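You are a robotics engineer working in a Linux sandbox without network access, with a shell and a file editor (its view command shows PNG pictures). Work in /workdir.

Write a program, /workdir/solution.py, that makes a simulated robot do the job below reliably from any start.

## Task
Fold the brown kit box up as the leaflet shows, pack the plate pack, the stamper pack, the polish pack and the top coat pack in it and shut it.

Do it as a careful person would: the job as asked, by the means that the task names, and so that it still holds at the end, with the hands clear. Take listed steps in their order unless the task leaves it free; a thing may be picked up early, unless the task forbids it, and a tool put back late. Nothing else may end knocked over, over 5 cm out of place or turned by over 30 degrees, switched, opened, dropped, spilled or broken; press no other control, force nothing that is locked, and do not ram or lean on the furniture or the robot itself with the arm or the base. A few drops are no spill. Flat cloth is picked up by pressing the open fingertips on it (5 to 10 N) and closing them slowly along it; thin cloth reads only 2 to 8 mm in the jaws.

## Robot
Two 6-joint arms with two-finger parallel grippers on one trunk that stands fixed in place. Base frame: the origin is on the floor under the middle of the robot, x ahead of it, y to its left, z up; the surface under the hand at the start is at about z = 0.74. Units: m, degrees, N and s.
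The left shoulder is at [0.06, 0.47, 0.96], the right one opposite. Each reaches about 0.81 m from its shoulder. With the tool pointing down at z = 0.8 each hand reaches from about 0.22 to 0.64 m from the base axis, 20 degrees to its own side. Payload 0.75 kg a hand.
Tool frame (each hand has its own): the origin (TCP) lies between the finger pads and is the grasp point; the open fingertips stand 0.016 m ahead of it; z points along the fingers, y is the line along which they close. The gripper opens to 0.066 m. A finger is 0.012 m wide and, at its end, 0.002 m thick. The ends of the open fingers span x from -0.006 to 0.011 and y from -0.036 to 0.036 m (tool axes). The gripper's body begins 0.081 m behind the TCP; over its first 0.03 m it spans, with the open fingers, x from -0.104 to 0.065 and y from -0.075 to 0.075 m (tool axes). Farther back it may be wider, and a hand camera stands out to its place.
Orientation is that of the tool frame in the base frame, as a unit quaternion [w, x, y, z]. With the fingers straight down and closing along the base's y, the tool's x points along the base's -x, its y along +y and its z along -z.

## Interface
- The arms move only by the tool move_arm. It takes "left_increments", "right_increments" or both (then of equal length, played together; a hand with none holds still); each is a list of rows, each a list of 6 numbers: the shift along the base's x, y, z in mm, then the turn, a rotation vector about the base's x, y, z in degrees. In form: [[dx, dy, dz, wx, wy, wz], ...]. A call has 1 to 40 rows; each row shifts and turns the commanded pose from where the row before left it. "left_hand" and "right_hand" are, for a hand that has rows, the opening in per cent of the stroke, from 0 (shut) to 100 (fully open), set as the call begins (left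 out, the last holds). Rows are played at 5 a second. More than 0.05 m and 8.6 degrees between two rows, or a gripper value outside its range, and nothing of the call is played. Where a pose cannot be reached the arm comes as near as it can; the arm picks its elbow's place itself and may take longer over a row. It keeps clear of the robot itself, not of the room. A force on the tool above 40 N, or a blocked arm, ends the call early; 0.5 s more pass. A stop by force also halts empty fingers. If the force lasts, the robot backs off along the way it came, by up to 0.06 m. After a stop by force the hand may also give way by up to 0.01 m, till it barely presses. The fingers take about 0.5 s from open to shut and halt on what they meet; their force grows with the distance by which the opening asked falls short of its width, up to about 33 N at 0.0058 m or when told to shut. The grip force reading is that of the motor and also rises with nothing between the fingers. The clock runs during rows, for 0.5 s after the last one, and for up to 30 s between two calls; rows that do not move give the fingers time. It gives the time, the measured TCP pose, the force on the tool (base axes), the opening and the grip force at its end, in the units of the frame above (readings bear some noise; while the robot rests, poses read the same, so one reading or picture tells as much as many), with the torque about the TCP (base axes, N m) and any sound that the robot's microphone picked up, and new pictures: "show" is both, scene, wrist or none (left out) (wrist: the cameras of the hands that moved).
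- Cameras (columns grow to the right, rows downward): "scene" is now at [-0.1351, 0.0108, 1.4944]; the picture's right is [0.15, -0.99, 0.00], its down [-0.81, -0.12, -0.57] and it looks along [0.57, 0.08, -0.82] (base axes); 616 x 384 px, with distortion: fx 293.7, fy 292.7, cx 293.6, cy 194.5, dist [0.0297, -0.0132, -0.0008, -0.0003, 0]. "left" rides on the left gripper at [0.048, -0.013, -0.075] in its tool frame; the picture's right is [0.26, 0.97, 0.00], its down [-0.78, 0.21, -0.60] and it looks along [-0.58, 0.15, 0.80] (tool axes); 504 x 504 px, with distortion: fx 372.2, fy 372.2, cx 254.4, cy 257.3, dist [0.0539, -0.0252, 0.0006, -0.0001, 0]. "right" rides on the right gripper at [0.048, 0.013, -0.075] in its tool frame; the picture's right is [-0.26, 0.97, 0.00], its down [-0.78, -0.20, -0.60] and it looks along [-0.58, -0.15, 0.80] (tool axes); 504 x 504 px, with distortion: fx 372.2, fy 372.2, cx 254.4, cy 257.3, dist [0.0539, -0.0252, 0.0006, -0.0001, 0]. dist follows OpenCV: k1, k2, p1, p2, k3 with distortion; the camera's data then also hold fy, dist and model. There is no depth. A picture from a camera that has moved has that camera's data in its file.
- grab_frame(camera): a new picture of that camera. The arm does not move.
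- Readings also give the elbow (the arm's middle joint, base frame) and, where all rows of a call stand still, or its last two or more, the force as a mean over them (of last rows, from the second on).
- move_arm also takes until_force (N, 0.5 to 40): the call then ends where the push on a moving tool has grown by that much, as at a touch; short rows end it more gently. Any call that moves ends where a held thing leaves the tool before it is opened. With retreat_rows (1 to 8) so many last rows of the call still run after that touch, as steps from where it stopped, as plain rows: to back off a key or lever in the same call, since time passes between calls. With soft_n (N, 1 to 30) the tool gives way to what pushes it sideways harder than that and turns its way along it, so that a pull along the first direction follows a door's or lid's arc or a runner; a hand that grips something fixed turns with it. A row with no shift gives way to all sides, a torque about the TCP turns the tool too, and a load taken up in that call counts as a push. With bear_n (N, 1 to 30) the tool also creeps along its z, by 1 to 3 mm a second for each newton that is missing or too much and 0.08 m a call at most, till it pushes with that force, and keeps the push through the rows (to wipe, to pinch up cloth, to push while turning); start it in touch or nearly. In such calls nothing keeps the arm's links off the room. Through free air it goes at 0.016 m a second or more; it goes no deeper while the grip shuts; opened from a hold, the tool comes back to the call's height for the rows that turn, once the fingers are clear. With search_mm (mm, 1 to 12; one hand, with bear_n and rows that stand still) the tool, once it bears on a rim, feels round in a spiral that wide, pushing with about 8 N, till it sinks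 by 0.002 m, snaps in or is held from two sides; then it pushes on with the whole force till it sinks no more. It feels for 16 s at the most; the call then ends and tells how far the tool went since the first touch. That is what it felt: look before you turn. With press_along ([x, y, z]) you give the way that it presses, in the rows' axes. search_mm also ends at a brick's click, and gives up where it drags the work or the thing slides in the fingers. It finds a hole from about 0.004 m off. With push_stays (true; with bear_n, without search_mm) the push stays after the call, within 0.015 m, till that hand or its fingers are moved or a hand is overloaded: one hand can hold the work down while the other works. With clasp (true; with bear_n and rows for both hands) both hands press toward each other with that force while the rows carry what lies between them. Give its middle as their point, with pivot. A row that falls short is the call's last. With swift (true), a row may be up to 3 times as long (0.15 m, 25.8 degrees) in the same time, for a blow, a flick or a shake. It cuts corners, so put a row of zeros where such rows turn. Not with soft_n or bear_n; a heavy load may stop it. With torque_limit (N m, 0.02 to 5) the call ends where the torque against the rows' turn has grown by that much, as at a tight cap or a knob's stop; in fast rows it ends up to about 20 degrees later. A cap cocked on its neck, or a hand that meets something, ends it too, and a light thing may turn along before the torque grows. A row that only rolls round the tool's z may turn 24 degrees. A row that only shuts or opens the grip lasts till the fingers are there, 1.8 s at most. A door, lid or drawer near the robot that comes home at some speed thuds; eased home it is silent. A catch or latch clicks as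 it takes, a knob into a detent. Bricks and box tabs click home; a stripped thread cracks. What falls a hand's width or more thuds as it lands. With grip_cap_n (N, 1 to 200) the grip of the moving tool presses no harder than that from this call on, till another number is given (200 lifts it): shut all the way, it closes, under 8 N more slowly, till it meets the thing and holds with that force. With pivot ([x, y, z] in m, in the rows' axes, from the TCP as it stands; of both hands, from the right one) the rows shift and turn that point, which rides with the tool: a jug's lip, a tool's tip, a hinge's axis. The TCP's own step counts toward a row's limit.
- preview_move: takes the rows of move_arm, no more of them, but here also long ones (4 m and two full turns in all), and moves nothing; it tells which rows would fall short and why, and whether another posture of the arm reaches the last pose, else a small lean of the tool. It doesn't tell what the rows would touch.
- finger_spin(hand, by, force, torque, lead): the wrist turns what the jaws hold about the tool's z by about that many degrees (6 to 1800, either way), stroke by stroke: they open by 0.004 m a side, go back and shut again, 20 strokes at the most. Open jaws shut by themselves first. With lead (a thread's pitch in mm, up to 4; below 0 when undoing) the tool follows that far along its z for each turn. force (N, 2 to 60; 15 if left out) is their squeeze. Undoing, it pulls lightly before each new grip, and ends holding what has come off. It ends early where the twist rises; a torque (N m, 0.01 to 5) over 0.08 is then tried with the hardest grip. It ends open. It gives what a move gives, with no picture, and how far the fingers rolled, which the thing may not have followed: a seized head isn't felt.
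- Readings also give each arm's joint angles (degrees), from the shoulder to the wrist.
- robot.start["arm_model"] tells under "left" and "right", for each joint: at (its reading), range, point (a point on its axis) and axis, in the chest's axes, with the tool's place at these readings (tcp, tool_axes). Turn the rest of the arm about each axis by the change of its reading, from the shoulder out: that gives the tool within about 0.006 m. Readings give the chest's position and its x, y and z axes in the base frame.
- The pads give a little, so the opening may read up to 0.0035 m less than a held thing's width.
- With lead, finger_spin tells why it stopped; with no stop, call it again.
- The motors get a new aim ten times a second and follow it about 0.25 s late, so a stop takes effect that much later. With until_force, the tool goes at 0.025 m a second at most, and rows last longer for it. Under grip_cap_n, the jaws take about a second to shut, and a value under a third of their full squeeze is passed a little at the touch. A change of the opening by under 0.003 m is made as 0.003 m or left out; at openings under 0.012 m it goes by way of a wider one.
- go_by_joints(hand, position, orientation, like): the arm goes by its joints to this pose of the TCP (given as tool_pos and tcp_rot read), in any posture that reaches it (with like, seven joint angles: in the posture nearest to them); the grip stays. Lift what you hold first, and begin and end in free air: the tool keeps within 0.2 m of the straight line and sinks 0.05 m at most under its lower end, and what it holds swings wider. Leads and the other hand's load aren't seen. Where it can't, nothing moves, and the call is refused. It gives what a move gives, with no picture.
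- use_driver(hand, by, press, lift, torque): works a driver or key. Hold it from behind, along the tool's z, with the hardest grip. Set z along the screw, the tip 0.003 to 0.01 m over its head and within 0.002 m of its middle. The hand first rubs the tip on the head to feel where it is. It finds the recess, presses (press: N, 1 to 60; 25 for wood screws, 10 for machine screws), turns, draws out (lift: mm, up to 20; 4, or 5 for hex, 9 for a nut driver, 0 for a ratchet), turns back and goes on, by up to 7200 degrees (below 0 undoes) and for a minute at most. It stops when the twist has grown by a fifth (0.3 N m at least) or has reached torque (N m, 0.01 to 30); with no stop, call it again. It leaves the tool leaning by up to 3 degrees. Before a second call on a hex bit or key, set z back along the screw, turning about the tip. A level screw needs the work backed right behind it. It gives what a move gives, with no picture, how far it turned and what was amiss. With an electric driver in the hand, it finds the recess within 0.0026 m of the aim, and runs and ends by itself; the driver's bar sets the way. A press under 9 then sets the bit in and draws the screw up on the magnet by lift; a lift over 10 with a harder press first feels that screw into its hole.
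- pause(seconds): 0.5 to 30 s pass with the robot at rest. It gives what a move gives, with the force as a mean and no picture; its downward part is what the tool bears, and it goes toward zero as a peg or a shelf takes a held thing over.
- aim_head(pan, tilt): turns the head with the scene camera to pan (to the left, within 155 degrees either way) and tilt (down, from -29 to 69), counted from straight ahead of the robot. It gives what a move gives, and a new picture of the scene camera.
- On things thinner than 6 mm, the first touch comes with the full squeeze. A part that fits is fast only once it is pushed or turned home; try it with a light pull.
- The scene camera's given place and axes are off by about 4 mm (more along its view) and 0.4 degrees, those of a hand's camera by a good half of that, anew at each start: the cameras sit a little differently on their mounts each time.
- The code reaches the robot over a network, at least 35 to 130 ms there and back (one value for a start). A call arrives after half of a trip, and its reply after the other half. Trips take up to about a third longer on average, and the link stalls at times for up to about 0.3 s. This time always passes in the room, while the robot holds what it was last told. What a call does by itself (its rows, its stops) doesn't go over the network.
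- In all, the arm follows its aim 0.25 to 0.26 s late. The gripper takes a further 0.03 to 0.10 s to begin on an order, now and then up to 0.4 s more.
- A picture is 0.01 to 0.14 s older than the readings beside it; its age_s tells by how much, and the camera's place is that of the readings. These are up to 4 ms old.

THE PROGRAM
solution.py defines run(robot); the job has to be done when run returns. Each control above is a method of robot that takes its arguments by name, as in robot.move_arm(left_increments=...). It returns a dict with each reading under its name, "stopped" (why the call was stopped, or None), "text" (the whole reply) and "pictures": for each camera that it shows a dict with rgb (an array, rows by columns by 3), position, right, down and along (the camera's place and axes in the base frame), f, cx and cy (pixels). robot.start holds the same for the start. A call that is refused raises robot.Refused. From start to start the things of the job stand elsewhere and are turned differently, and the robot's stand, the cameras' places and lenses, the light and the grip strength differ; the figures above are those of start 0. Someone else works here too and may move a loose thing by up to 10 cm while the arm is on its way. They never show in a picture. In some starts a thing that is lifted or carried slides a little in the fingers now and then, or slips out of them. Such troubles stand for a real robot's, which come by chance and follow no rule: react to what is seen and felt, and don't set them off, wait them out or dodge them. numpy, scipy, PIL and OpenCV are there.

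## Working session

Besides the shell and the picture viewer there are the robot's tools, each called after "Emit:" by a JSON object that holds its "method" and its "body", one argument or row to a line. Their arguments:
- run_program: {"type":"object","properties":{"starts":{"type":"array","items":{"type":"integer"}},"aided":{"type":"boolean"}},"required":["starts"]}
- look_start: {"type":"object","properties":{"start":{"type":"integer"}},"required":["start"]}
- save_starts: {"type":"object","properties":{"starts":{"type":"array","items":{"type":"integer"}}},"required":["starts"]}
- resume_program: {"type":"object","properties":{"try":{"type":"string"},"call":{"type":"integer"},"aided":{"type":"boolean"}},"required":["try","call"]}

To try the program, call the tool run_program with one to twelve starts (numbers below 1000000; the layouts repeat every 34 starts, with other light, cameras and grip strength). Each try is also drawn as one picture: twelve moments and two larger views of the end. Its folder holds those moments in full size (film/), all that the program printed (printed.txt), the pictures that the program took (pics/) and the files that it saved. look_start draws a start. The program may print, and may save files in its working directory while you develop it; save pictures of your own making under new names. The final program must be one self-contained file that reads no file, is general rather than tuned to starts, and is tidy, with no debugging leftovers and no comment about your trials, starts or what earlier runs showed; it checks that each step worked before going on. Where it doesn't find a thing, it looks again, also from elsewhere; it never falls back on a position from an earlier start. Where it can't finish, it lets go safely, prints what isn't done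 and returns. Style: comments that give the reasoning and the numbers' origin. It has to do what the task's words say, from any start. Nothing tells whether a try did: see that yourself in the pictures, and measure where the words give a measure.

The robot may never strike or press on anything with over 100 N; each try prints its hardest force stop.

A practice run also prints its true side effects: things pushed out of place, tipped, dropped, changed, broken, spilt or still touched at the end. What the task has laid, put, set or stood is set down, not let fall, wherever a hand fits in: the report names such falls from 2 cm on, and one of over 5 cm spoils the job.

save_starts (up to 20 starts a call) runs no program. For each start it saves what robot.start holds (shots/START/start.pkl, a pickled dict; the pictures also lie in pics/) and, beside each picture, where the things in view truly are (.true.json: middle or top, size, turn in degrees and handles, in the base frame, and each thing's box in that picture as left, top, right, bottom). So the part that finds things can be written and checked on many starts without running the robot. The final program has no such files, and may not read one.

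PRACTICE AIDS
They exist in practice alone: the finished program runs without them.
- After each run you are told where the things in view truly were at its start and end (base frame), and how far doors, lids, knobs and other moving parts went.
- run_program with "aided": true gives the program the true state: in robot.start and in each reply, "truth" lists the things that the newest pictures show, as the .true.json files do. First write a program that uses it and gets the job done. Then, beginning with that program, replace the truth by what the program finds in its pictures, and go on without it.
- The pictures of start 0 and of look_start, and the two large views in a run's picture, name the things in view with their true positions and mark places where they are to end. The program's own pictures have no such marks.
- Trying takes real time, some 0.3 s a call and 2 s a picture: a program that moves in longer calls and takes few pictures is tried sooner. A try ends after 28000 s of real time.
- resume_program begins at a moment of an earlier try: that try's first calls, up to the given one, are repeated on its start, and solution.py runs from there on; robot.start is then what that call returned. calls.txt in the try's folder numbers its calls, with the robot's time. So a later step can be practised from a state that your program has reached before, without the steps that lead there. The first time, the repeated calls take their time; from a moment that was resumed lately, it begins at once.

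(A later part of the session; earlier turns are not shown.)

```bash
cd /workdir && ls && wc -l src/*.py && cat b.sh e.sh
```

```text
__pycache__
b.sh
dry.py
e.sh
fit1.py
geo.py
lib.py
mont.py
mos.py
o.sh
old
ortho.py
pics
poses.pkl
reg.py
reg2.py
reg3.py
runs
sh.py
shots
solution.py
src
start0
t1.py
t2.py
t3.py
t4.py
t5.py
t6.py
t7.py
t8.py
t9.py
top.py
top2.py
tr.py
v
    91 src/1kin.py
   199 src/2mot.py
    79 src/3box.py
   328 src/4see.py
   361 src/5hand.py
   329 src/6fold.py
   243 src/7pack.py
    64 src/8truth.py
    15 src/9a.py
     6 src/9b.py
    21 src/9c.py
    38 src/9d.py
    16 src/9e.py
    43 src/e1.py
    46 src/e2.py
    52 src/e3.py
    53 src/e4.py
    21 src/e5.py
    32 src/kin0.py
    85 src/mot0.py
   234 src/old5hand.py
   170 src/old6fold.py
   264 src/old6fold2.py
    45 src/old7pack.py
    82 src/old8truth.py
    67 src/vis0.py
  2984 total
# sh b.sh main.py [state.pkl]
cat src/1kin.py src/2mot.py src/3box.py src/4see.py src/5hand.py src/6fold.py src/7pack.py src/8truth.py $1 > solution.py
if [ -n "$2" ]; then python3 -c "
import pickle,base64,zlib,sys
b=open('$2','rb').read(); print('BLOB=',base64.b64encode(zlib.compress(b)),file=open('solution.py','a')); print('resume at call',pickle.loads(b)['calls'])"; fi
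python3 -m py_compile solution.py
# sh e.sh : troubles and step times of the newest batch
for d in $(find runs -mindepth 1 -maxdepth 1 -newer solution.py | sort); do echo "== $d $(grep SAVE $d/out.txt | awk '{printf "%s:%s ",substr($4,1,1) substr($4,index($4,"_")+1,1),$2}')"; grep -E -B${1:-0} 'STUCK|Stopped|moved\?|limit' $d/out.txt | cut -c1-150; grep -v '^$' $d/printed.txt | tail -3 | cut -c1-200; done
```

```bash
cd /workdir && cat src/1kin.py src/2mot.py
```

```text
import copy
import re

import cv2
import numpy as np
from scipy.linalg import block_diag
from scipy.ndimage import map_coordinates
from scipy.optimize import least_squares
from scipy.spatial import ConvexHull
from scipy.spatial.transform import Rotation

rad, deg, norm = np.radians, np.degrees, np.linalg.norm
U, V, Z = np.eye(3)
TABLE = 0.74
SIDE = {'left': 1.0, 'right': -1.0}


def turn(vector):
    return Rotation.from_rotvec(vector).as_matrix()


def turn_between(start, end):
    return Rotation.from_matrix(end @ start.T).as_rotvec()


def unit(vector):
    return np.asarray(vector, float) / norm(vector)


def frame(along, camera_side):
    """Tool axes with the fingers along one direction and the camera toward another."""
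    z = unit(along)
    x = unit(camera_side - z * (camera_side @ z))
    return np.c_[x, np.cross(z, x), z]


# ---------------------------------------------------------------- arm geometry
# Link lengths and joint ranges are those of robot.start['arm_model'].
UPPER_ARM = np.array([0.05955, 0, 0.3])
FOREARM, WRIST_TO_TCP = 0.3, 0.1998
LINK_TO_TOOL = turn(V * np.pi / 2)
# The joints' ranges less a margin, which also keeps off the stretched elbow
# and the straight wrist, where the robot's own solver would leave our path.
LOWEST, HIGHEST = rad([-170, -100, 24, -170, 10, -172]), rad([170, 68, 175, 170, 124, 172])


def shoulder(side):
    return np.array([0.06, 0.47 * side, 0.96])


def chain(side, q):
    """TCP place and axes, and each joint's place and axis."""
    waist = turn(Z * -side * q[0])
    upper = waist @ turn(V * q[1])
    fore = upper @ turn(V * (q[2] - np.pi / 2))
    rolled = fore @ turn(U * -side * q[3])
    bent = rolled @ turn(V * q[4])
    top = shoulder(side)
    elbow = top + upper @ UPPER_ARM
    wrist = elbow + fore[:, 0] * FOREARM
    axes = [-side * Z, waist[:, 1], waist[:, 1], -side * fore[:, 0], rolled[:, 1], -side * bent[:, 0]]
    return (wrist + bent[:, 0] * WRIST_TO_TCP, bent @ turn(U * -side * q[5]) @ LINK_TO_TOOL,
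            np.array([top, top, elbow, wrist, wrist, wrist]), np.array(axes))


def forward(side, q):
    return chain(side, q)[:2]


def jacobian(side, q, spot=np.zeros(3)):
    """Turn (rows 0-2) and shift (rows 3-5) of a spot on the tool for each joint."""
    place, axes, points, lines = chain(side, q)
    return np.vstack([lines.T, np.cross(lines, place + axes @ spot - points).T])


def inverse(side, place, axes):
    """Joint angles with the elbow up and the wrist bent down; None if out of reach."""
    to_wrist = place - axes[:, 2] * WRIST_TO_TCP - shoulder(side)
    span, upper = norm(to_wrist), norm(UPPER_ARM)
    if not 0.1 < span < upper + FOREARM:
        return None
    crank = np.arctan2(UPPER_ARM[0], UPPER_ARM[2])
    heading = np.arctan2(to_wrist[1], to_wrist[0])
    lean = (np.arctan2(norm(to_wrist[:2]), to_wrist[2]) - crank
            - np.arccos((upper ** 2 + span ** 2 - FOREARM ** 2) / (2 * upper * span)))
    bend = np.pi + crank - np.arccos((upper ** 2 + FOREARM ** 2 - span ** 2) / (2 * upper * FOREARM))
    rest = (turn(Z * heading) @ turn(V * (lean + bend - np.pi / 2))).T @ axes @ LINK_TO_TOOL.T
    return np.array([-side * heading, lean, bend, -side * np.arctan2(rest[1, 0], -rest[2, 0]),
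                     np.arccos(np.clip(rest[0, 0], -1, 1)), -side * np.arctan2(rest[0, 1], rest[0, 2])])


# ---------------------------------------------------------------- motion
# The joints are springs (N m/rad, from torque readings against deflection)
# with a dead band of friction, and they hang below their command.
STIFFNESS = np.array([43, 265, 227, 10.4, 37.1, 10.4])
STROKE = 0.066
FINGERTIP = np.array([0.0025, 0, 0.016])
ROW_TIME, ROW_SHIFT, ROW_TURN, ROWS_A_CALL = 0.2, 0.048, rad(8.4), 40


class Stuck(Exception):
    """The job cannot go on."""


class Hand:
    """One arm. Its joints truly stand at their readings plus `offset`."""

    def __init__(self, name, reply):
        self.name, self.side = name, SIDE[name]
        self.offset = np.zeros(6)
        self.shift = np.zeros(3)        # of the arm's base
        self.mount = np.zeros(3)        # of its camera, in tool axes
        self.sag = np.zeros(6)          # what the joints hang by beyond `hanging`
        self.heading = np.zeros(6)      # which side of its dead band each joint is on
        self.push, self.give = np.zeros(3), np.zeros(6)
        self.spot = FINGERTIP           # the point of the tool that paths are given for
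        self.read(reply)
        self.goal = self.q.copy()
        self.order = self.q - self.hanging(self.q)
        # At the start the command stands a centimetre above the tool, straight down.
        self.command = (np.array(reply[name + '_tool_pos']) + 0.01 * Z, frame(-Z, -U))

    def read(self, reply):
        """The joint readings are rounded; the finer tool pose sharpens them."""
        rounded = rad(np.delete(reply[self.name + '_joint angles'], 2))
        axes = Rotation.from_quat(np.roll(reply[self.name + '_tcp_rot'], -1)).as_matrix()
        place, seen = forward(self.side, rounded)
        noise = np.repeat([0.002, 0.0001], 3)
        error = np.r_[turn_between(seen, axes), reply[self.name + '_tool_pos'] - place] / noise
        slope = jacobian(self.side, rounded) / noise[:, None]
        self.q = rounded + np.linalg.solve(slope.T @ slope + np.eye(6) / 0.0006 ** 2, slope.T @ error)
        self.gap, self.force = reply[self.name + '_finger_gap'], norm(reply[self.name + '_contact_force'])

    def reach(self, q):
        return norm((chain(self.side, q)[2][3] - shoulder(self.side))[:2])

    def hanging(self, q):
        """Sag and friction are fits of the readings against the commands, by how far out the wrist stands."""
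        return self.sag + rad([0, 3.2 * self.reach(q) - 0.1, 0.85 - 1.2 * self.reach(q), 0, 0, 0])

    def dead_band(self, q):
        return rad([0.2, 0.14 + 1.3 * self.reach(q), 0.55, 0, 0, 0])

    def pose(self, q=None):
        place, axes = forward(self.side, (self.q if q is None else q) + self.offset)
        return place + self.shift + axes @ self.spot, axes

    def joints_for(self, place, axes):
        q = inverse(self.side, place - self.shift - axes @ self.spot, axes)
        if q is None or np.any(q - self.offset < LOWEST) or np.any(q - self.offset > HIGHEST):
            return None
        return q - self.offset

    def give_way(self, waist=False):
        """Let the soft joints stay as they are bent, so that across the fingers the spot exerts just the push."""
        bent = self.q - self.goal
        self.give = np.array([bent[0] if waist else self.give[0], 0, 0, bent[3], bent[4], 0])

    def command_for(self, q, push):
        """The pose to order so that the joints come to q and the spot exerts `push`."""
        self.heading = np.clip(self.heading + (q - self.goal) / rad(0.08), -1, 1)
        self.goal = q
        load = jacobian(self.side, q + self.offset, self.spot)[3:].T @ push / STIFFNESS
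        self.order = q + self.dead_band(q) * self.heading - self.hanging(q) + load + self.give
        return forward(self.side, self.order)


def rows_between(start, end, shift, angle):
    return max(1, int(np.ceil(max(norm(end[0] - start[0]) / shift, norm(turn_between(start[1], end[1])) / angle))))


def between(start, end, share):
    return start[0] + (end[0] - start[0]) * share, turn(turn_between(start[1], end[1]) * share) @ start[1]


class Rig:
    """Both arms, moved along paths of true poses."""

    def __init__(self, robot):
        self.robot = robot
        self.hands = {name: Hand(name, robot.start) for name in SIDE}
        self.calls = 0  #D

    def take(self, reply):
        self.calls += 1  #D
        self.reply = reply
        for hand in self.hands.values():
            hand.read(reply)
        log_reply(self, reply)  #D
        return reply

    def picture(self, camera):
        self.calls += 1  #D
        reply = self.robot.grab_frame(camera=camera)
        log_truth(reply)  #D
        return reply['pictures'][camera]

    def wait(self, seconds):
        while seconds > 0:
            self.take(self.robot.pause(seconds=float(np.clip(seconds, 0.5, 30))))
            seconds -= 30

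    def send(self, orders, options):
        """Turn commanded poses into rows and play them."""
        while orders:
            rows = {hand.name + '_increments': [] for hand in orders[0]}
            for order in orders[:ROWS_A_CALL]:
                for hand, aim in order.items():
                    rows[hand.name + '_increments'].append(list(np.r_[(aim[0] - hand.command[0]) * 1000,
                                                                      deg(turn_between(hand.command[1], aim[1]))]))
                    hand.command = aim
            reply, done = self.take(self.robot.move_arm(**rows, **options)), ROWS_A_CALL
            stopped = reply['stopped'] or ('out of reach' if 'out of reach' in reply['text'] else '')
            if 'left the tool' in stopped:
                # Card that lay against both fingers counts as held, and may well leave one of them.
                done = int(re.search(r'row (\d+)', stopped).group(1))
                aims = {hand: orders[done - 1].get(hand, hand.command) for hand in self.hands.values()}
                self.rebase()
                self.send([{hand: between(hand.command, aim, share) for hand, aim in aims.items()} for share in (0.5, 1)], {})
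            elif stopped:
                self.rebase()
                for hand in self.hands.values():
                    hand.goal, hand.push = hand.q.copy(), np.zeros(3)
                raise Stuck('the arm fell short (%s)' % stopped)
            orders = orders[done:]

    def rebase(self):
        """After a stop the robot has changed both arms' commands; this sets them outright to where they stand."""
        for hand in self.hands.values():
            hand.command = place, axes = forward(hand.side, hand.q - hand.hanging(hand.q))
            self.take(self.robot.go_by_joints(hand=hand.name, position=list(place), like=list(self.reply[hand.name + '_joint angles']),
                                              orientation=list(np.roll(Rotation.from_matrix(axes).as_quat(), 1))))

    def play(self, tracks, push=None, opening=None, rest=1, free=True, ramp=3, **options):
        """Play one list of joint angles for each hand, all of one length."""
        before = {hand: (hand.goal, hand.push) for hand in tracks}
        for hand in tracks:
            hand.push = np.array((push or {}).get(hand, np.zeros(3)), float)
            hand.give = hand.give * hand.push.any()
        count, orders = len(next(iter(tracks.values()))), [{hand: hand.command for hand in tracks}]
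        for i in range(count):
            share, last = min(1, (i + 1) / min(count, ramp)), orders[-1]
            aims = {hand: hand.command_for(track[i], before[hand][1] * (1 - share) + hand.push * share)
                    for hand, track in tracks.items()}
            parts = max(rows_between(last[hand], aim, ROW_SHIFT, ROW_TURN) for hand, aim in aims.items())
            orders += [{hand: between(last[hand], aim, (k + 1) / parts) for hand, aim in aims.items()}
                       for k in range(parts)]
        for hand, gap in (opening or {}).items():
            options[hand.name + '_hand'] = float(np.clip(100 * gap / STROKE, 0, 100))
        self.send(orders[1:] + orders[-1:] * rest, options)
        if free:
            for hand in tracks:
                if hand.pose()[0][2] - hand.pose(hand.goal)[0][2] > 0.012:
                    hand.goal = hand.q.copy()
                    raise Stuck('something is in the way of the %s hand' % hand.name)
                moved = np.ptp([before[hand][0], *tracks[hand]], axis=0) > hand.dead_band(hand.q) * 0.7
                hand.sag = hand.sag + 0.6 * moved * (hand.q - hand.goal)

    def move(self, paths, speed=0.1, spin=35, **options):
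        """Straight lines through each hand's list of poses, the hands in step."""
        last = {hand: hand.pose(hand.goal) for hand in paths}
        tracks = {hand: [] for hand in paths}
        for i in range(max(map(len, paths.values()))):
            aims = {hand: path[min(i, len(path) - 1)] for hand, path in paths.items()}
            count = max(rows_between(last[hand], aim, speed * ROW_TIME, rad(spin) * ROW_TIME)
                        for hand, aim in aims.items())
            for hand, aim in aims.items():
                tracks[hand] += [hand.joints_for(*between(last[hand], aim, (k + 1) / count)) for k in range(count)]
                if any(q is None for q in tracks[hand]):
                    raise Stuck('the %s hand cannot reach %s' % (hand.name, aim[0].round(3)))
            last = aims
        self.play(tracks, **options)

    def swing(self, aims, **options):
        """Through free air by the joints, which cannot run into a joint's stop."""
        ends = {hand: hand.joints_for(*aim) for hand, aim in aims.items()}
        for hand, end in ends.items():
            if end is None:
                raise Stuck('the %s hand cannot reach %s' % (hand.name, aims[hand][0].round(3)))
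        count = max(max(rows_between(hand.pose(hand.goal), aims[hand], 0.035, rad(7)),
                        int(np.abs(end - hand.goal).max() / rad(7.5))) for hand, end in ends.items())
        self.play({hand: np.linspace(hand.goal, end, count + 1)[1:] for hand, end in ends.items()}, **options)

    def settle(self, hand, pose, within=0.002, **options):
        """Go to a pose in free air. The joints' friction lets a miss be mended only by coming again."""
        self.move({hand: [pose]}, **options)
        for _ in range(2):
            if norm(hand.pose()[0] - pose[0]) > within:
                self.move({hand: [(pose[0] + 0.008 * Z, pose[1]), pose]}, speed=0.03)
```

```bash
cd /workdir && cat src/3box.py src/4see.py
```

```text
# ---------------------------------------------------------------- the box
# The box's own frame, in mm: u toward the side that is far from the robot, v toward
# the lid, z up, from the middle of the base. It is mirrored with the layout, so
# one set of moves serves whichever way the lid points.
CARD = 1.5


def both_halves(half):
    return half + [(-u, v) for u, v in reversed(half)]


# name: (parent, a point on the crease, direction from the crease out, outline when flat)
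PANELS = {
    'base': (None, (0, 0), U, both_halves([(91, -94.6), (91, 94.6)])),
    'front': ('base', (0, -94.6), -V, both_halves([(93, -94.6), (93, -146.7)])),
    'top': ('front', (0, -146.7), -V, both_halves([(89.3, -146.7), (89.3, -151.4)])),
    'inner': ('top', (0, -151.4), -V, both_halves([(89.3, -151.4), (86.3, -201)])),
    'back': ('base', (0, 94.6), V, both_halves([(91, 94.6), (91, 146.7)])),
    'lid': ('back', (0, 146.7), V, both_halves([(87.5, 146.7), (87.5, 328.7)])),
    'flap': ('lid', (0, 328.7), V, both_halves([(85, 328.7), (72, 373)])),
}
for _end, _sign in (('far', 1), ('near', -1)):
    for _name, _parent, _crease, _out, _outline in (
            ('side', 'base', (91, 0), U, [(91, -92.1), (143.2, -92.1), (143.2, 92.1), (91, 92.1)]),
            ('front ear', _end + ' side', (117, -92.1), -V,
             [(93.5, -92.1), (93.5, -151), (132, -151), (141.7, -131), (141.7, -92.1)]),
            ('back ear', _end + ' side', (117, 92.1), V,
             [(93.5, 92.1), (93.5, 148), (132, 148), (141.7, 129), (141.7, 92.1)]),
            ('wing', 'lid', (87.5, 240), U,
             [(87.5, 151.5), (103, 157), (117, 173), (130, 200), (130, 308), (87.5, 325.4)])):
        PANELS[_end + ' ' + _name] = (_parent, (_sign * _crease[0], _crease[1]), _out * [_sign, 1, 1],
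                                      [(_sign * u, v) for u, v in _outline])


def fold(out, angle):
    """The turn that lifts the direction `out` toward z by an angle in degrees."""
    return (np.eye(3) + np.sin(rad(angle)) * (np.outer(Z, out) - np.outer(out, Z))
            + (np.cos(rad(angle)) - 1) * (np.outer(out, out) + np.outer(Z, Z)))


class Box:
    def __init__(self, x, y, yaw, mirror):
        """yaw turns the robot's x into u; mirror is +1 with the lid to the left."""
        self.x, self.y, self.yaw, self.mirror = x, y, yaw, mirror
        self.angle = {name: 0.0 for name in PANELS if name != 'base'}

    @property
    def axes(self):
        return turn(Z * self.yaw) * [1, self.mirror, 1]

    def world(self, point):
        return np.asarray(point) / 1000 @ self.axes.T + [self.x, self.y, TABLE]

    def local(self, place):
        return (place - [self.x, self.y, TABLE]) @ self.axes * 1000

    def pose(self, point, along, camera_side):
        return self.world(point), frame(self.axes @ along, self.axes @ camera_side)

    def placing(self, name, angles=None):
        """Matrix and shift that carry a panel from its flat place to where it is now."""
        parent, crease, out, _ = PANELS[name]
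        if parent is None:
            return np.eye(3), np.zeros(3)
        matrix, shift = self.placing(parent, angles)
        own = fold(out, (angles or {}).get(name, self.angle[name]))
        crease = np.r_[crease, CARD / 2]
        return matrix @ own, shift + matrix @ (crease - own @ crease)

    def on(self, name, flat, angles=None):
        matrix, shift = self.placing(name, angles)
        return np.asarray(flat) @ matrix.T + shift


def carried_by(name):
    """A panel and all that hang on it."""
    return [name] + [panel for child in PANELS if PANELS[child][0] == name for panel in carried_by(child)]


# ---------------------------------------------------------------- seeing
CARD_WARMTH = 0.41      # log(red / blue) of the card less that of the table, in any light


class View:
    """A picture, and the camera's place and axes as far as they are known."""

    def __init__(self, picture):
        self.place = np.array(picture['position'])
        self.axes = np.array([picture[key] for key in ('right', 'down', 'along')]).T
        self.focal, self.centre = np.array([picture['f'], picture['fy']]), np.array([picture['cx'], picture['cy']])
        self.lens = np.array(picture['dist'], float)
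        self.rgb = cv2.GaussianBlur(picture['rgb'].astype(np.float32), (0, 0), 0.8) + 3
        self.level = self.rgb.mean(axis=2)
        self.warmth = np.log(self.rgb[..., 0] / self.rgb[..., 2])

    def nudged(self, error, pivot):
        """The same picture from a camera turned about a pivot and shifted."""
        other, matrix = copy.copy(self), turn(error[:3])
        other.place, other.axes = pivot + matrix @ (self.place - pivot) + error[3:], matrix @ self.axes
        return other

    def project(self, places):
        seen = (places - self.place) @ self.axes
        x, y = np.moveaxis(np.clip(seen[..., :2] / np.maximum(seen[..., 2:], 0.005), -1.3, 1.3), -1, 0)
        k1, k2, p1, p2, _ = self.lens
        r2 = x * x + y * y
        scale = 1 + k1 * r2 + k2 * r2 * r2
        return self.centre + self.focal * np.stack([x * scale + 2 * p1 * x * y + p2 * (r2 + 2 * x * x),
                                                    y * scale + 2 * p2 * x * y + p1 * (r2 + 2 * y * y)], -1)

    def rays(self, pixels):
        flat = cv2.undistortPoints(((pixels - self.centre) / self.focal).reshape(-1, 1, 2), np.eye(3), self.lens)
        return np.c_[flat[:, 0], np.ones(len(flat))] @ self.axes.T

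    def inside(self, pixels, margin=2):
        return np.all((pixels > margin) & (pixels < np.array(self.level.shape[::-1]) - 1 - margin), axis=-1)


def sample(image, pixels):
    return map_coordinates(image, [pixels[..., 1], pixels[..., 0]], order=1, mode='nearest')


def rim_of(outline, step=4.0):
    """Points along a convex outline, each with its edge's direction and outward normal."""
    corners = np.c_[outline, np.zeros(len(outline))]
    rows = []
    for start, end in zip(corners, np.roll(corners, -1, axis=0)):
        count, along = int(norm(end - start) / step), unit(end - start)
        out = np.cross(along, Z) * np.sign(np.cross(along, Z) @ (start - corners.mean(axis=0)))
        rows += [(start + (end - start) * (k + 0.5) / count, along, out) for k in range(count)]
    return np.array(rows)


RIMS = {name: rim_of(panel[3]) for name, panel in PANELS.items()}
HULLS = {name: ConvexHull(panel[3]).equations for name, panel in PANELS.items()}


def meets(box, origin, rays, names=PANELS, margin=0.0):
    """For each ray, how many of its lengths off it first meets one of the panels."""
    origin, rays = box.local(origin), rays @ box.axes * 1000
    first = np.full(len(rays), np.inf)
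    for name in names:
        matrix, shift = box.placing(name)
        start, way = (origin - shift) @ matrix, rays @ matrix
        far = (CARD / 2 - start[2]) / (way[:, 2] + 1e-12)
        flat = start[:2] + way[:, :2] * far[:, None]
        hit = (far > 0) & np.all(flat @ HULLS[name][:, :2].T + HULLS[name][:, 2] < margin, axis=1)
        first = np.where(hit, np.minimum(first, far), first)
    return first


def silhouette(box, view, skip=()):
    """The rim points that stand against the table: {panel: flat points}, and their normals in the picture."""
    points, normals, beyond = {}, [], []
    for name in PANELS:
        matrix, shift = box.placing(name)
        rim = RIMS[name] @ matrix.T
        sight = rim[:, 0] + shift - box.local(view.place)
        across = np.cross(sight, rim[:, 1])
        across *= (np.sign(np.sum(across * rim[:, 2], axis=1)) / norm(across, axis=1))[:, None]
        # Of the card's two faces, the one whose edge lies farther out makes the outline.
        flat = RIMS[name][:, 0] + np.outer(across @ matrix[:, 2] > 0, Z * CARD)
        places = flat @ matrix.T + shift
        pixels = view.project(box.world(places))
        along = view.project(box.world(places + rim[:, 1])) - pixels
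        normal = along[:, ::-1] * [1, -1] / (norm(along, axis=1)[:, None] + 1e-9)
        normal *= np.sign(np.sum(normal * (view.project(box.world(places + across)) - pixels), axis=1))[:, None]
        keep = view.inside(pixels) & (name not in skip)
        points[name] = flat[keep]
        normals.append(normal[keep])
        beyond.append((places + across * norm(sight, axis=1)[:, None] * 4 / view.focal[0])[keep])
    free = np.isinf(meets(box, view.place, box.world(np.vstack(beyond)) - view.place, margin=1.5))
    parts = np.split(free, np.cumsum([len(part) for part in points.values()]))
    return {name: flat[part] for (name, flat), part in zip(points.items(), parts)}, np.vstack(normals)[free]


def card_edges(view, pixels, normals, reach):
    """How far along each normal card gives way to table, and whether it does."""
    steps = np.arange(-reach - 4, reach + 4.1, 0.5)
    lines = pixels[:, None] + steps[:, None] * normals[:, None]
    warmth, level = sample(view.warmth, lines), sample(view.level, lines)
    drop = warmth[:, 2:-10] - warmth[:, 10:-2]
    # The table is half as bright again as the card; the black arms are far darker than either.
    ratio = level[:, 12:] / level[:, :-12]
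    slope = (warmth[:, 4:-8] - warmth[:, 8:-4]) * ((drop > 0.45 * CARD_WARMTH) & (ratio > 0.8) & (ratio < 3.2)
                                                   & view.inside(lines[:, 6:-6]))
    steps = steps[6:-6]
    best = np.argmax(slope * (1 - 0.4 * np.abs(steps) / reach), axis=1)
    near = slope * (np.abs(steps - steps[best][:, None]) < 1.6)
    found = (near.max(axis=1, initial=0) > 0) & (np.abs(steps[best]) < reach)
    return (near ** 2 @ steps) / (np.sum(near ** 2, axis=1) + 1e-9), found


class Fit:
    """Lays the model's outline on a picture by moving the camera, the box and its creases.

    `doubt` is the covariance of the camera's turn and shift and of the box's x, y and yaw;
    `creases` gives the deviation in degrees of those creases that may have moved.
    """

    def __init__(self, view, box, doubt, creases, reach, skip=()):
        prior = block_diag(doubt, np.diag(np.square(list(creases.values()), dtype=float)))
        root = np.linalg.cholesky(prior)

        def state(x):
            values, moved = root @ x, copy.deepcopy(box)
            moved.x, moved.y, moved.yaw = np.array([box.x, box.y, box.yaw]) + values[6:9]
            for name, change in zip(creases, values[9:]):
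                moved.angle[name] += change
            return view.nudged(values[:6], view.place), moved

        def outline(x, points):
            seen, moved = state(x)
            return seen.project(moved.world(np.vstack([moved.on(name, flat) for name, flat in points.items()])))

        x, weight = np.zeros(len(prior)), np.eye(len(prior))
        self.count, self.share = 0, 0.0
        for span in [r for r in (60, 60, 40, 40, 28, 20, 14, 9, 6) if r <= reach] + [4, 3, 3]:
            points, normals = silhouette(state(x)[1], state(x)[0], skip)
            pixels = outline(x, points)
            misses, found = card_edges(view, pixels, normals, span)
            if found.sum() < 8:
                self.count = 0
                break
            slope = np.stack([np.sum((outline(x + 1e-4 * step, points) - pixels) * normals, axis=1)[found] / 1e-4
                              for step in np.eye(len(x))], axis=1)
            change, noise = np.zeros(len(x)), max(0.7, span / 6)
            for _ in range(8):
                left = misses[found] - slope @ change
                # Neighbouring points share their errors, so six count as one.
                trust = 1 / (noise ** 2 + left ** 2) / 6
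                weight = slope.T @ (slope * trust[:, None]) + np.eye(len(x))
                change = np.linalg.solve(weight, slope.T @ (trust * misses[found]) - x)
            x = x + change
            self.count, self.share = int(np.sum(np.abs(left) < 1.5)), np.sum(np.abs(left) < 1.5) / len(found)
        self.view, self.box = state(x)
        self.change, self.strain = (root @ x)[:9], norm(x)
        self.doubt = (root @ np.linalg.inv(weight) @ root.T)[:9, :9]


class Survey:
    """Where the box, the cameras and the arms truly are, with one covariance for all.

    The state holds the box's x, y and yaw, the scene camera's turn and shift, and for each
    arm its joint offsets, the shift of its base and that of its camera on the mount.
    """
    BOX, SCENE, ARM = slice(0, 3), slice(3, 9), {'left': slice(9, 21), 'right': slice(21, 33)}

    def __init__(self, rig, box):
        self.rig, self.box = rig, box
        self.scene = np.zeros(6)
        arm = np.r_[rad([0.8, 0.8, 0.8, 3, 3, 3]), [0.012] * 3, 0.0015, 0.0015, 0.003]
        self.doubt = np.diag(np.r_[0.01, 0.01, 0.05, [rad(0.45)] * 3, [0.004] * 3, arm, arm] ** 2)

    def loosen(self, shift, yaw):
        """The box may have moved by so many mm and degrees."""
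        self.doubt[self.BOX, self.BOX] += np.diag([shift / 1000, shift / 1000, rad(yaw)]) ** 2

    def view(self, camera, picture):
        """The picture from the camera's true place, and how that place hangs on the state."""
        view, slope = View(picture), np.zeros((9, len(self.doubt)))
        slope[6:, self.BOX] = np.eye(3)
        if camera == 'scene':
            slope[:6, self.SCENE] = np.eye(6)
            return view.nudged(self.scene, view.place), slope
        hand = self.rig.hands[camera]
        (read, read_axes), (place, axes) = forward(hand.side, hand.q), forward(hand.side, hand.q + hand.offset)
        slope[:6, self.ARM[camera]] = np.c_[jacobian(hand.side, hand.q + hand.offset, (view.place - read) @ read_axes),
                                            np.vstack([np.zeros((3, 6)), np.c_[np.eye(3), axes]])]
        error = np.r_[turn_between(read_axes, axes), place + hand.shift + axes @ hand.mount - read]
        return view.nudged(error, read), slope

    def learn(self, slope, prior, change, posterior):
        gain = self.doubt @ slope.T @ np.linalg.inv(prior)
        self.doubt = self.doubt + gain @ (posterior - prior) @ gain.T
        step = gain @ change
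        self.box.x, self.box.y, self.box.yaw = np.array([self.box.x, self.box.y, self.box.yaw]) + step[self.BOX]
        self.scene = self.scene + step[self.SCENE]
        for name, hand in self.rig.hands.items():
            offset, shift, mount = np.split(step[self.ARM[name]], [6, 9])
            hand.offset, hand.shift, hand.mount = hand.offset + offset, hand.shift + shift, hand.mount + mount

    def see(self, camera, picture, creases=None, reach=14, skip=()):
        """Refine the state from a picture; None if the box isn't where it was expected."""
        view, slope = self.view(camera, picture)
        own = [rad(0.03)] * 3 + [0.0003] * 3 if camera == 'scene' else [rad(0.25)] * 3 + [0.0008] * 3
        prior = slope @ self.doubt @ slope.T + np.diag(np.r_[own, 1e-5, 1e-5, 1e-5] ** 2)
        folded = {name: 3.0 for name, angle in self.box.angle.items() if angle > 2 and name not in skip}
        fit = Fit(view, self.box, prior, {**folded, **(creases or {})}, reach, skip)
        log_fit(self, camera, fit)  #D
        if fit.count < 30 or fit.strain > 7:
            return None
        self.learn(slope, prior, fit.change, fit.doubt)
        self.box.angle.update({name: fit.box.angle[name] for name in creases or ()})
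        return fit

    def touched(self, hand, height):
        """The fingertip rests on something so many mm above the table."""
        place, axes = hand.pose()
        slope = np.zeros((1, len(self.doubt)))
        slope[0, self.ARM[hand.name]] = np.r_[jacobian(hand.side, hand.q + hand.offset, hand.spot)[5], Z, 0, 0, 0]
        miss = TABLE + height / 1000 + 0.005 * abs(axes[2, 0]) - place[2]
        prior = slope @ self.doubt @ slope.T
        share = prior / (prior + 0.001 ** 2)
        if abs(miss) < 3 * np.sqrt(prior[0, 0]) + 0.003:
            self.learn(slope, prior, share[0] * miss, prior * (1 - share))


def table_grid(step):
    """Places on the table's plane, in rows along x and columns along y."""
    x, y = np.meshgrid(np.arange(0.1, 0.85, step), np.arange(-0.75, 0.75, step), indexing='ij')
    return np.stack([x, y, np.full_like(x, TABLE)], axis=-1)


def table_colour(view):
    """The table fills most of the scene picture's middle, and is its brightest part."""
    colours = view.rgb[tuple(np.clip(view.project(table_grid(0.01)[25:45, 20:130]), 0, [615, 383]).astype(int).T[::-1])]
    colours = colours.reshape(-1, 3)
    level = colours.sum(axis=1)
    return np.median(colours[level > np.percentile(level, 60)], axis=0)


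def cardness(view, white):
    """+1 on card, -1 on the table, 0 on what hides them."""
    tint = np.log(view.rgb / white)
    warmth, green = tint[..., 0] - tint[..., 2], tint[..., 1] - (tint[..., 0] + tint[..., 2]) / 2
    lit = view.level > 0.3 * white.mean()
    card = lit & (np.abs(warmth - 1.1 * CARD_WARMTH) < 0.22) & (np.abs(green) < 0.12)
    table = (view.level > 0.5 * white.mean()) & (np.abs(warmth) < 0.18) & (np.abs(green) < 0.08)
    return card.astype(np.float32) - table


def search(view, white, box, yaws, edge=0.0, bonus=0.0):
    """Where the box, folded as it is, best matches the scene picture: score, card covered, x, y, yaw.

    The floor this side of the table's `edge` is as brown as the card, and is left out. A bonus
    for the box's last known place keeps an arm that hides part of it from misleading the search.
    """
    step, half = 0.004, 100
    grid = table_grid(step)
    pixels = view.project(grid)
    seen = np.pad(sample(cardness(view, white), pixels) * view.inside(pixels) * (grid[..., 0] > edge), half)
    best = (-np.inf,)
    for yaw in yaws:
        trial, shape = copy.copy(box), np.zeros((2 * half + 1,) * 2, np.float32)
        trial.yaw = yaw
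        for name, panel in PANELS.items():
            sight = trial.world(trial.on(name, np.c_[panel[3], np.zeros(len(panel[3]))])) - view.place
            shadow = view.place + sight * (TABLE - view.place[2]) / sight[:, 2:]
            cv2.fillPoly(shape, [np.round((shadow[:, 1::-1] - [box.y, box.x]) / step + half).astype(np.int32)], 1)
        # Card inside the outline and table in a band round it both count for a match.
        banded = shape - 2 * (cv2.dilate(shape, np.ones((9, 9))) - shape)
        score = cv2.matchTemplate(seen, banded, cv2.TM_CCORR) / np.abs(banded).sum()
        score += bonus * (np.hypot(norm(grid[..., :2] - [box.x, box.y], axis=-1), 0.15 * (yaw - box.yaw)) < 0.012)
        at = np.unravel_index(score.argmax(), score.shape)
        covered = np.sum(shape * seen[at[0]:at[0] + len(shape), at[1]:at[1] + len(shape)])
        best = max(best, (score[at], covered, *grid[at][:2], yaw))
    return best


# The packs: length, width and height in mm, and the hue of their print in degrees.
PACKS = {'plate': ((125, 55, 18), 303), 'stamper': ((60, 32, 26), 212),
         'polish': ((70, 28, 26), 163), 'top coat': ((70, 28, 26), 0)}


def pack_corners(name, x, y, yaw):
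    unit_box = np.array([(a, b, c) for c in (0, 1) for a, b in ((-0.5, -0.5), (0.5, -0.5), (0.5, 0.5), (-0.5, 0.5))])
    return unit_box * PACKS[name][0] / 1000 @ turn(Z * yaw).T + [x, y, TABLE]


def pack_pixels(view, white, name):
    """The largest patch of the pack's hue that lies over the table."""
    red, green, blue = np.moveaxis(np.log(view.rgb / white), -1, 0)
    colour = (red - green + 1.155j * ((red + green) / 2 - blue)) * np.exp(-1j * rad(PACKS[name][1]))
    mask = (np.abs(colour) > 0.3) & (np.abs(np.angle(colour)) < rad(24)) & (view.level > 0.16 * white.mean())
    mask = cv2.morphologyEx(mask.astype(np.uint8), cv2.MORPH_OPEN, np.ones((2, 2)))
    # The white lettering splits the patch, so pieces a few pixels apart count as one.
    count, labels = cv2.connectedComponents(cv2.dilate(mask, np.ones((7, 7))))
    best = np.zeros((0, 2))
    for label in range(1, count):
        pixels = np.argwhere((labels == label) & (mask > 0))[:, ::-1] - 0.5
        ray = view.rays(pixels.mean(axis=0))[0]
        x, y, _ = view.place + ray * (TABLE + 0.012 - view.place[2]) / ray[2]
        if ray[2] < 0 and 0.15 < x < 0.85 and abs(y) < 0.75 and len(pixels) > len(best):
            best = pixels
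    return best


def find_pack(view, white, name):
    """The x, y and yaw at which the pack's outline matches its patch, and the misfit in mm; or None."""
    pixels = pack_pixels(view, white, name)
    if len(pixels) < 25:
        return None
    ways = np.array([np.cos(rad(np.arange(0, 360, 10))), np.sin(rad(np.arange(0, 360, 10)))])
    extent = (pixels @ ways).max(axis=0)
    ray = view.rays(pixels.mean(axis=0))[0]
    far = (TABLE + 0.012 - view.place[2]) / ray[2]

    def misses(state):
        """Blur makes the patch a little larger or smaller all round; the last unknown is by how much."""
        return np.r_[(view.project(pack_corners(name, *state[:3])) @ ways).max(axis=0) + state[3] - extent, state[3]]

    fit = min((least_squares(misses, [*(view.place + ray * far)[:2], yaw, 0], x_scale=[0.002, 0.002, 0.1, 1])
               for yaw in rad([0, 60, 120])), key=lambda result: result.cost)
    return fit.x[:3], 1000 * far / view.focal[0] * np.sqrt(np.mean(fit.fun ** 2))
```

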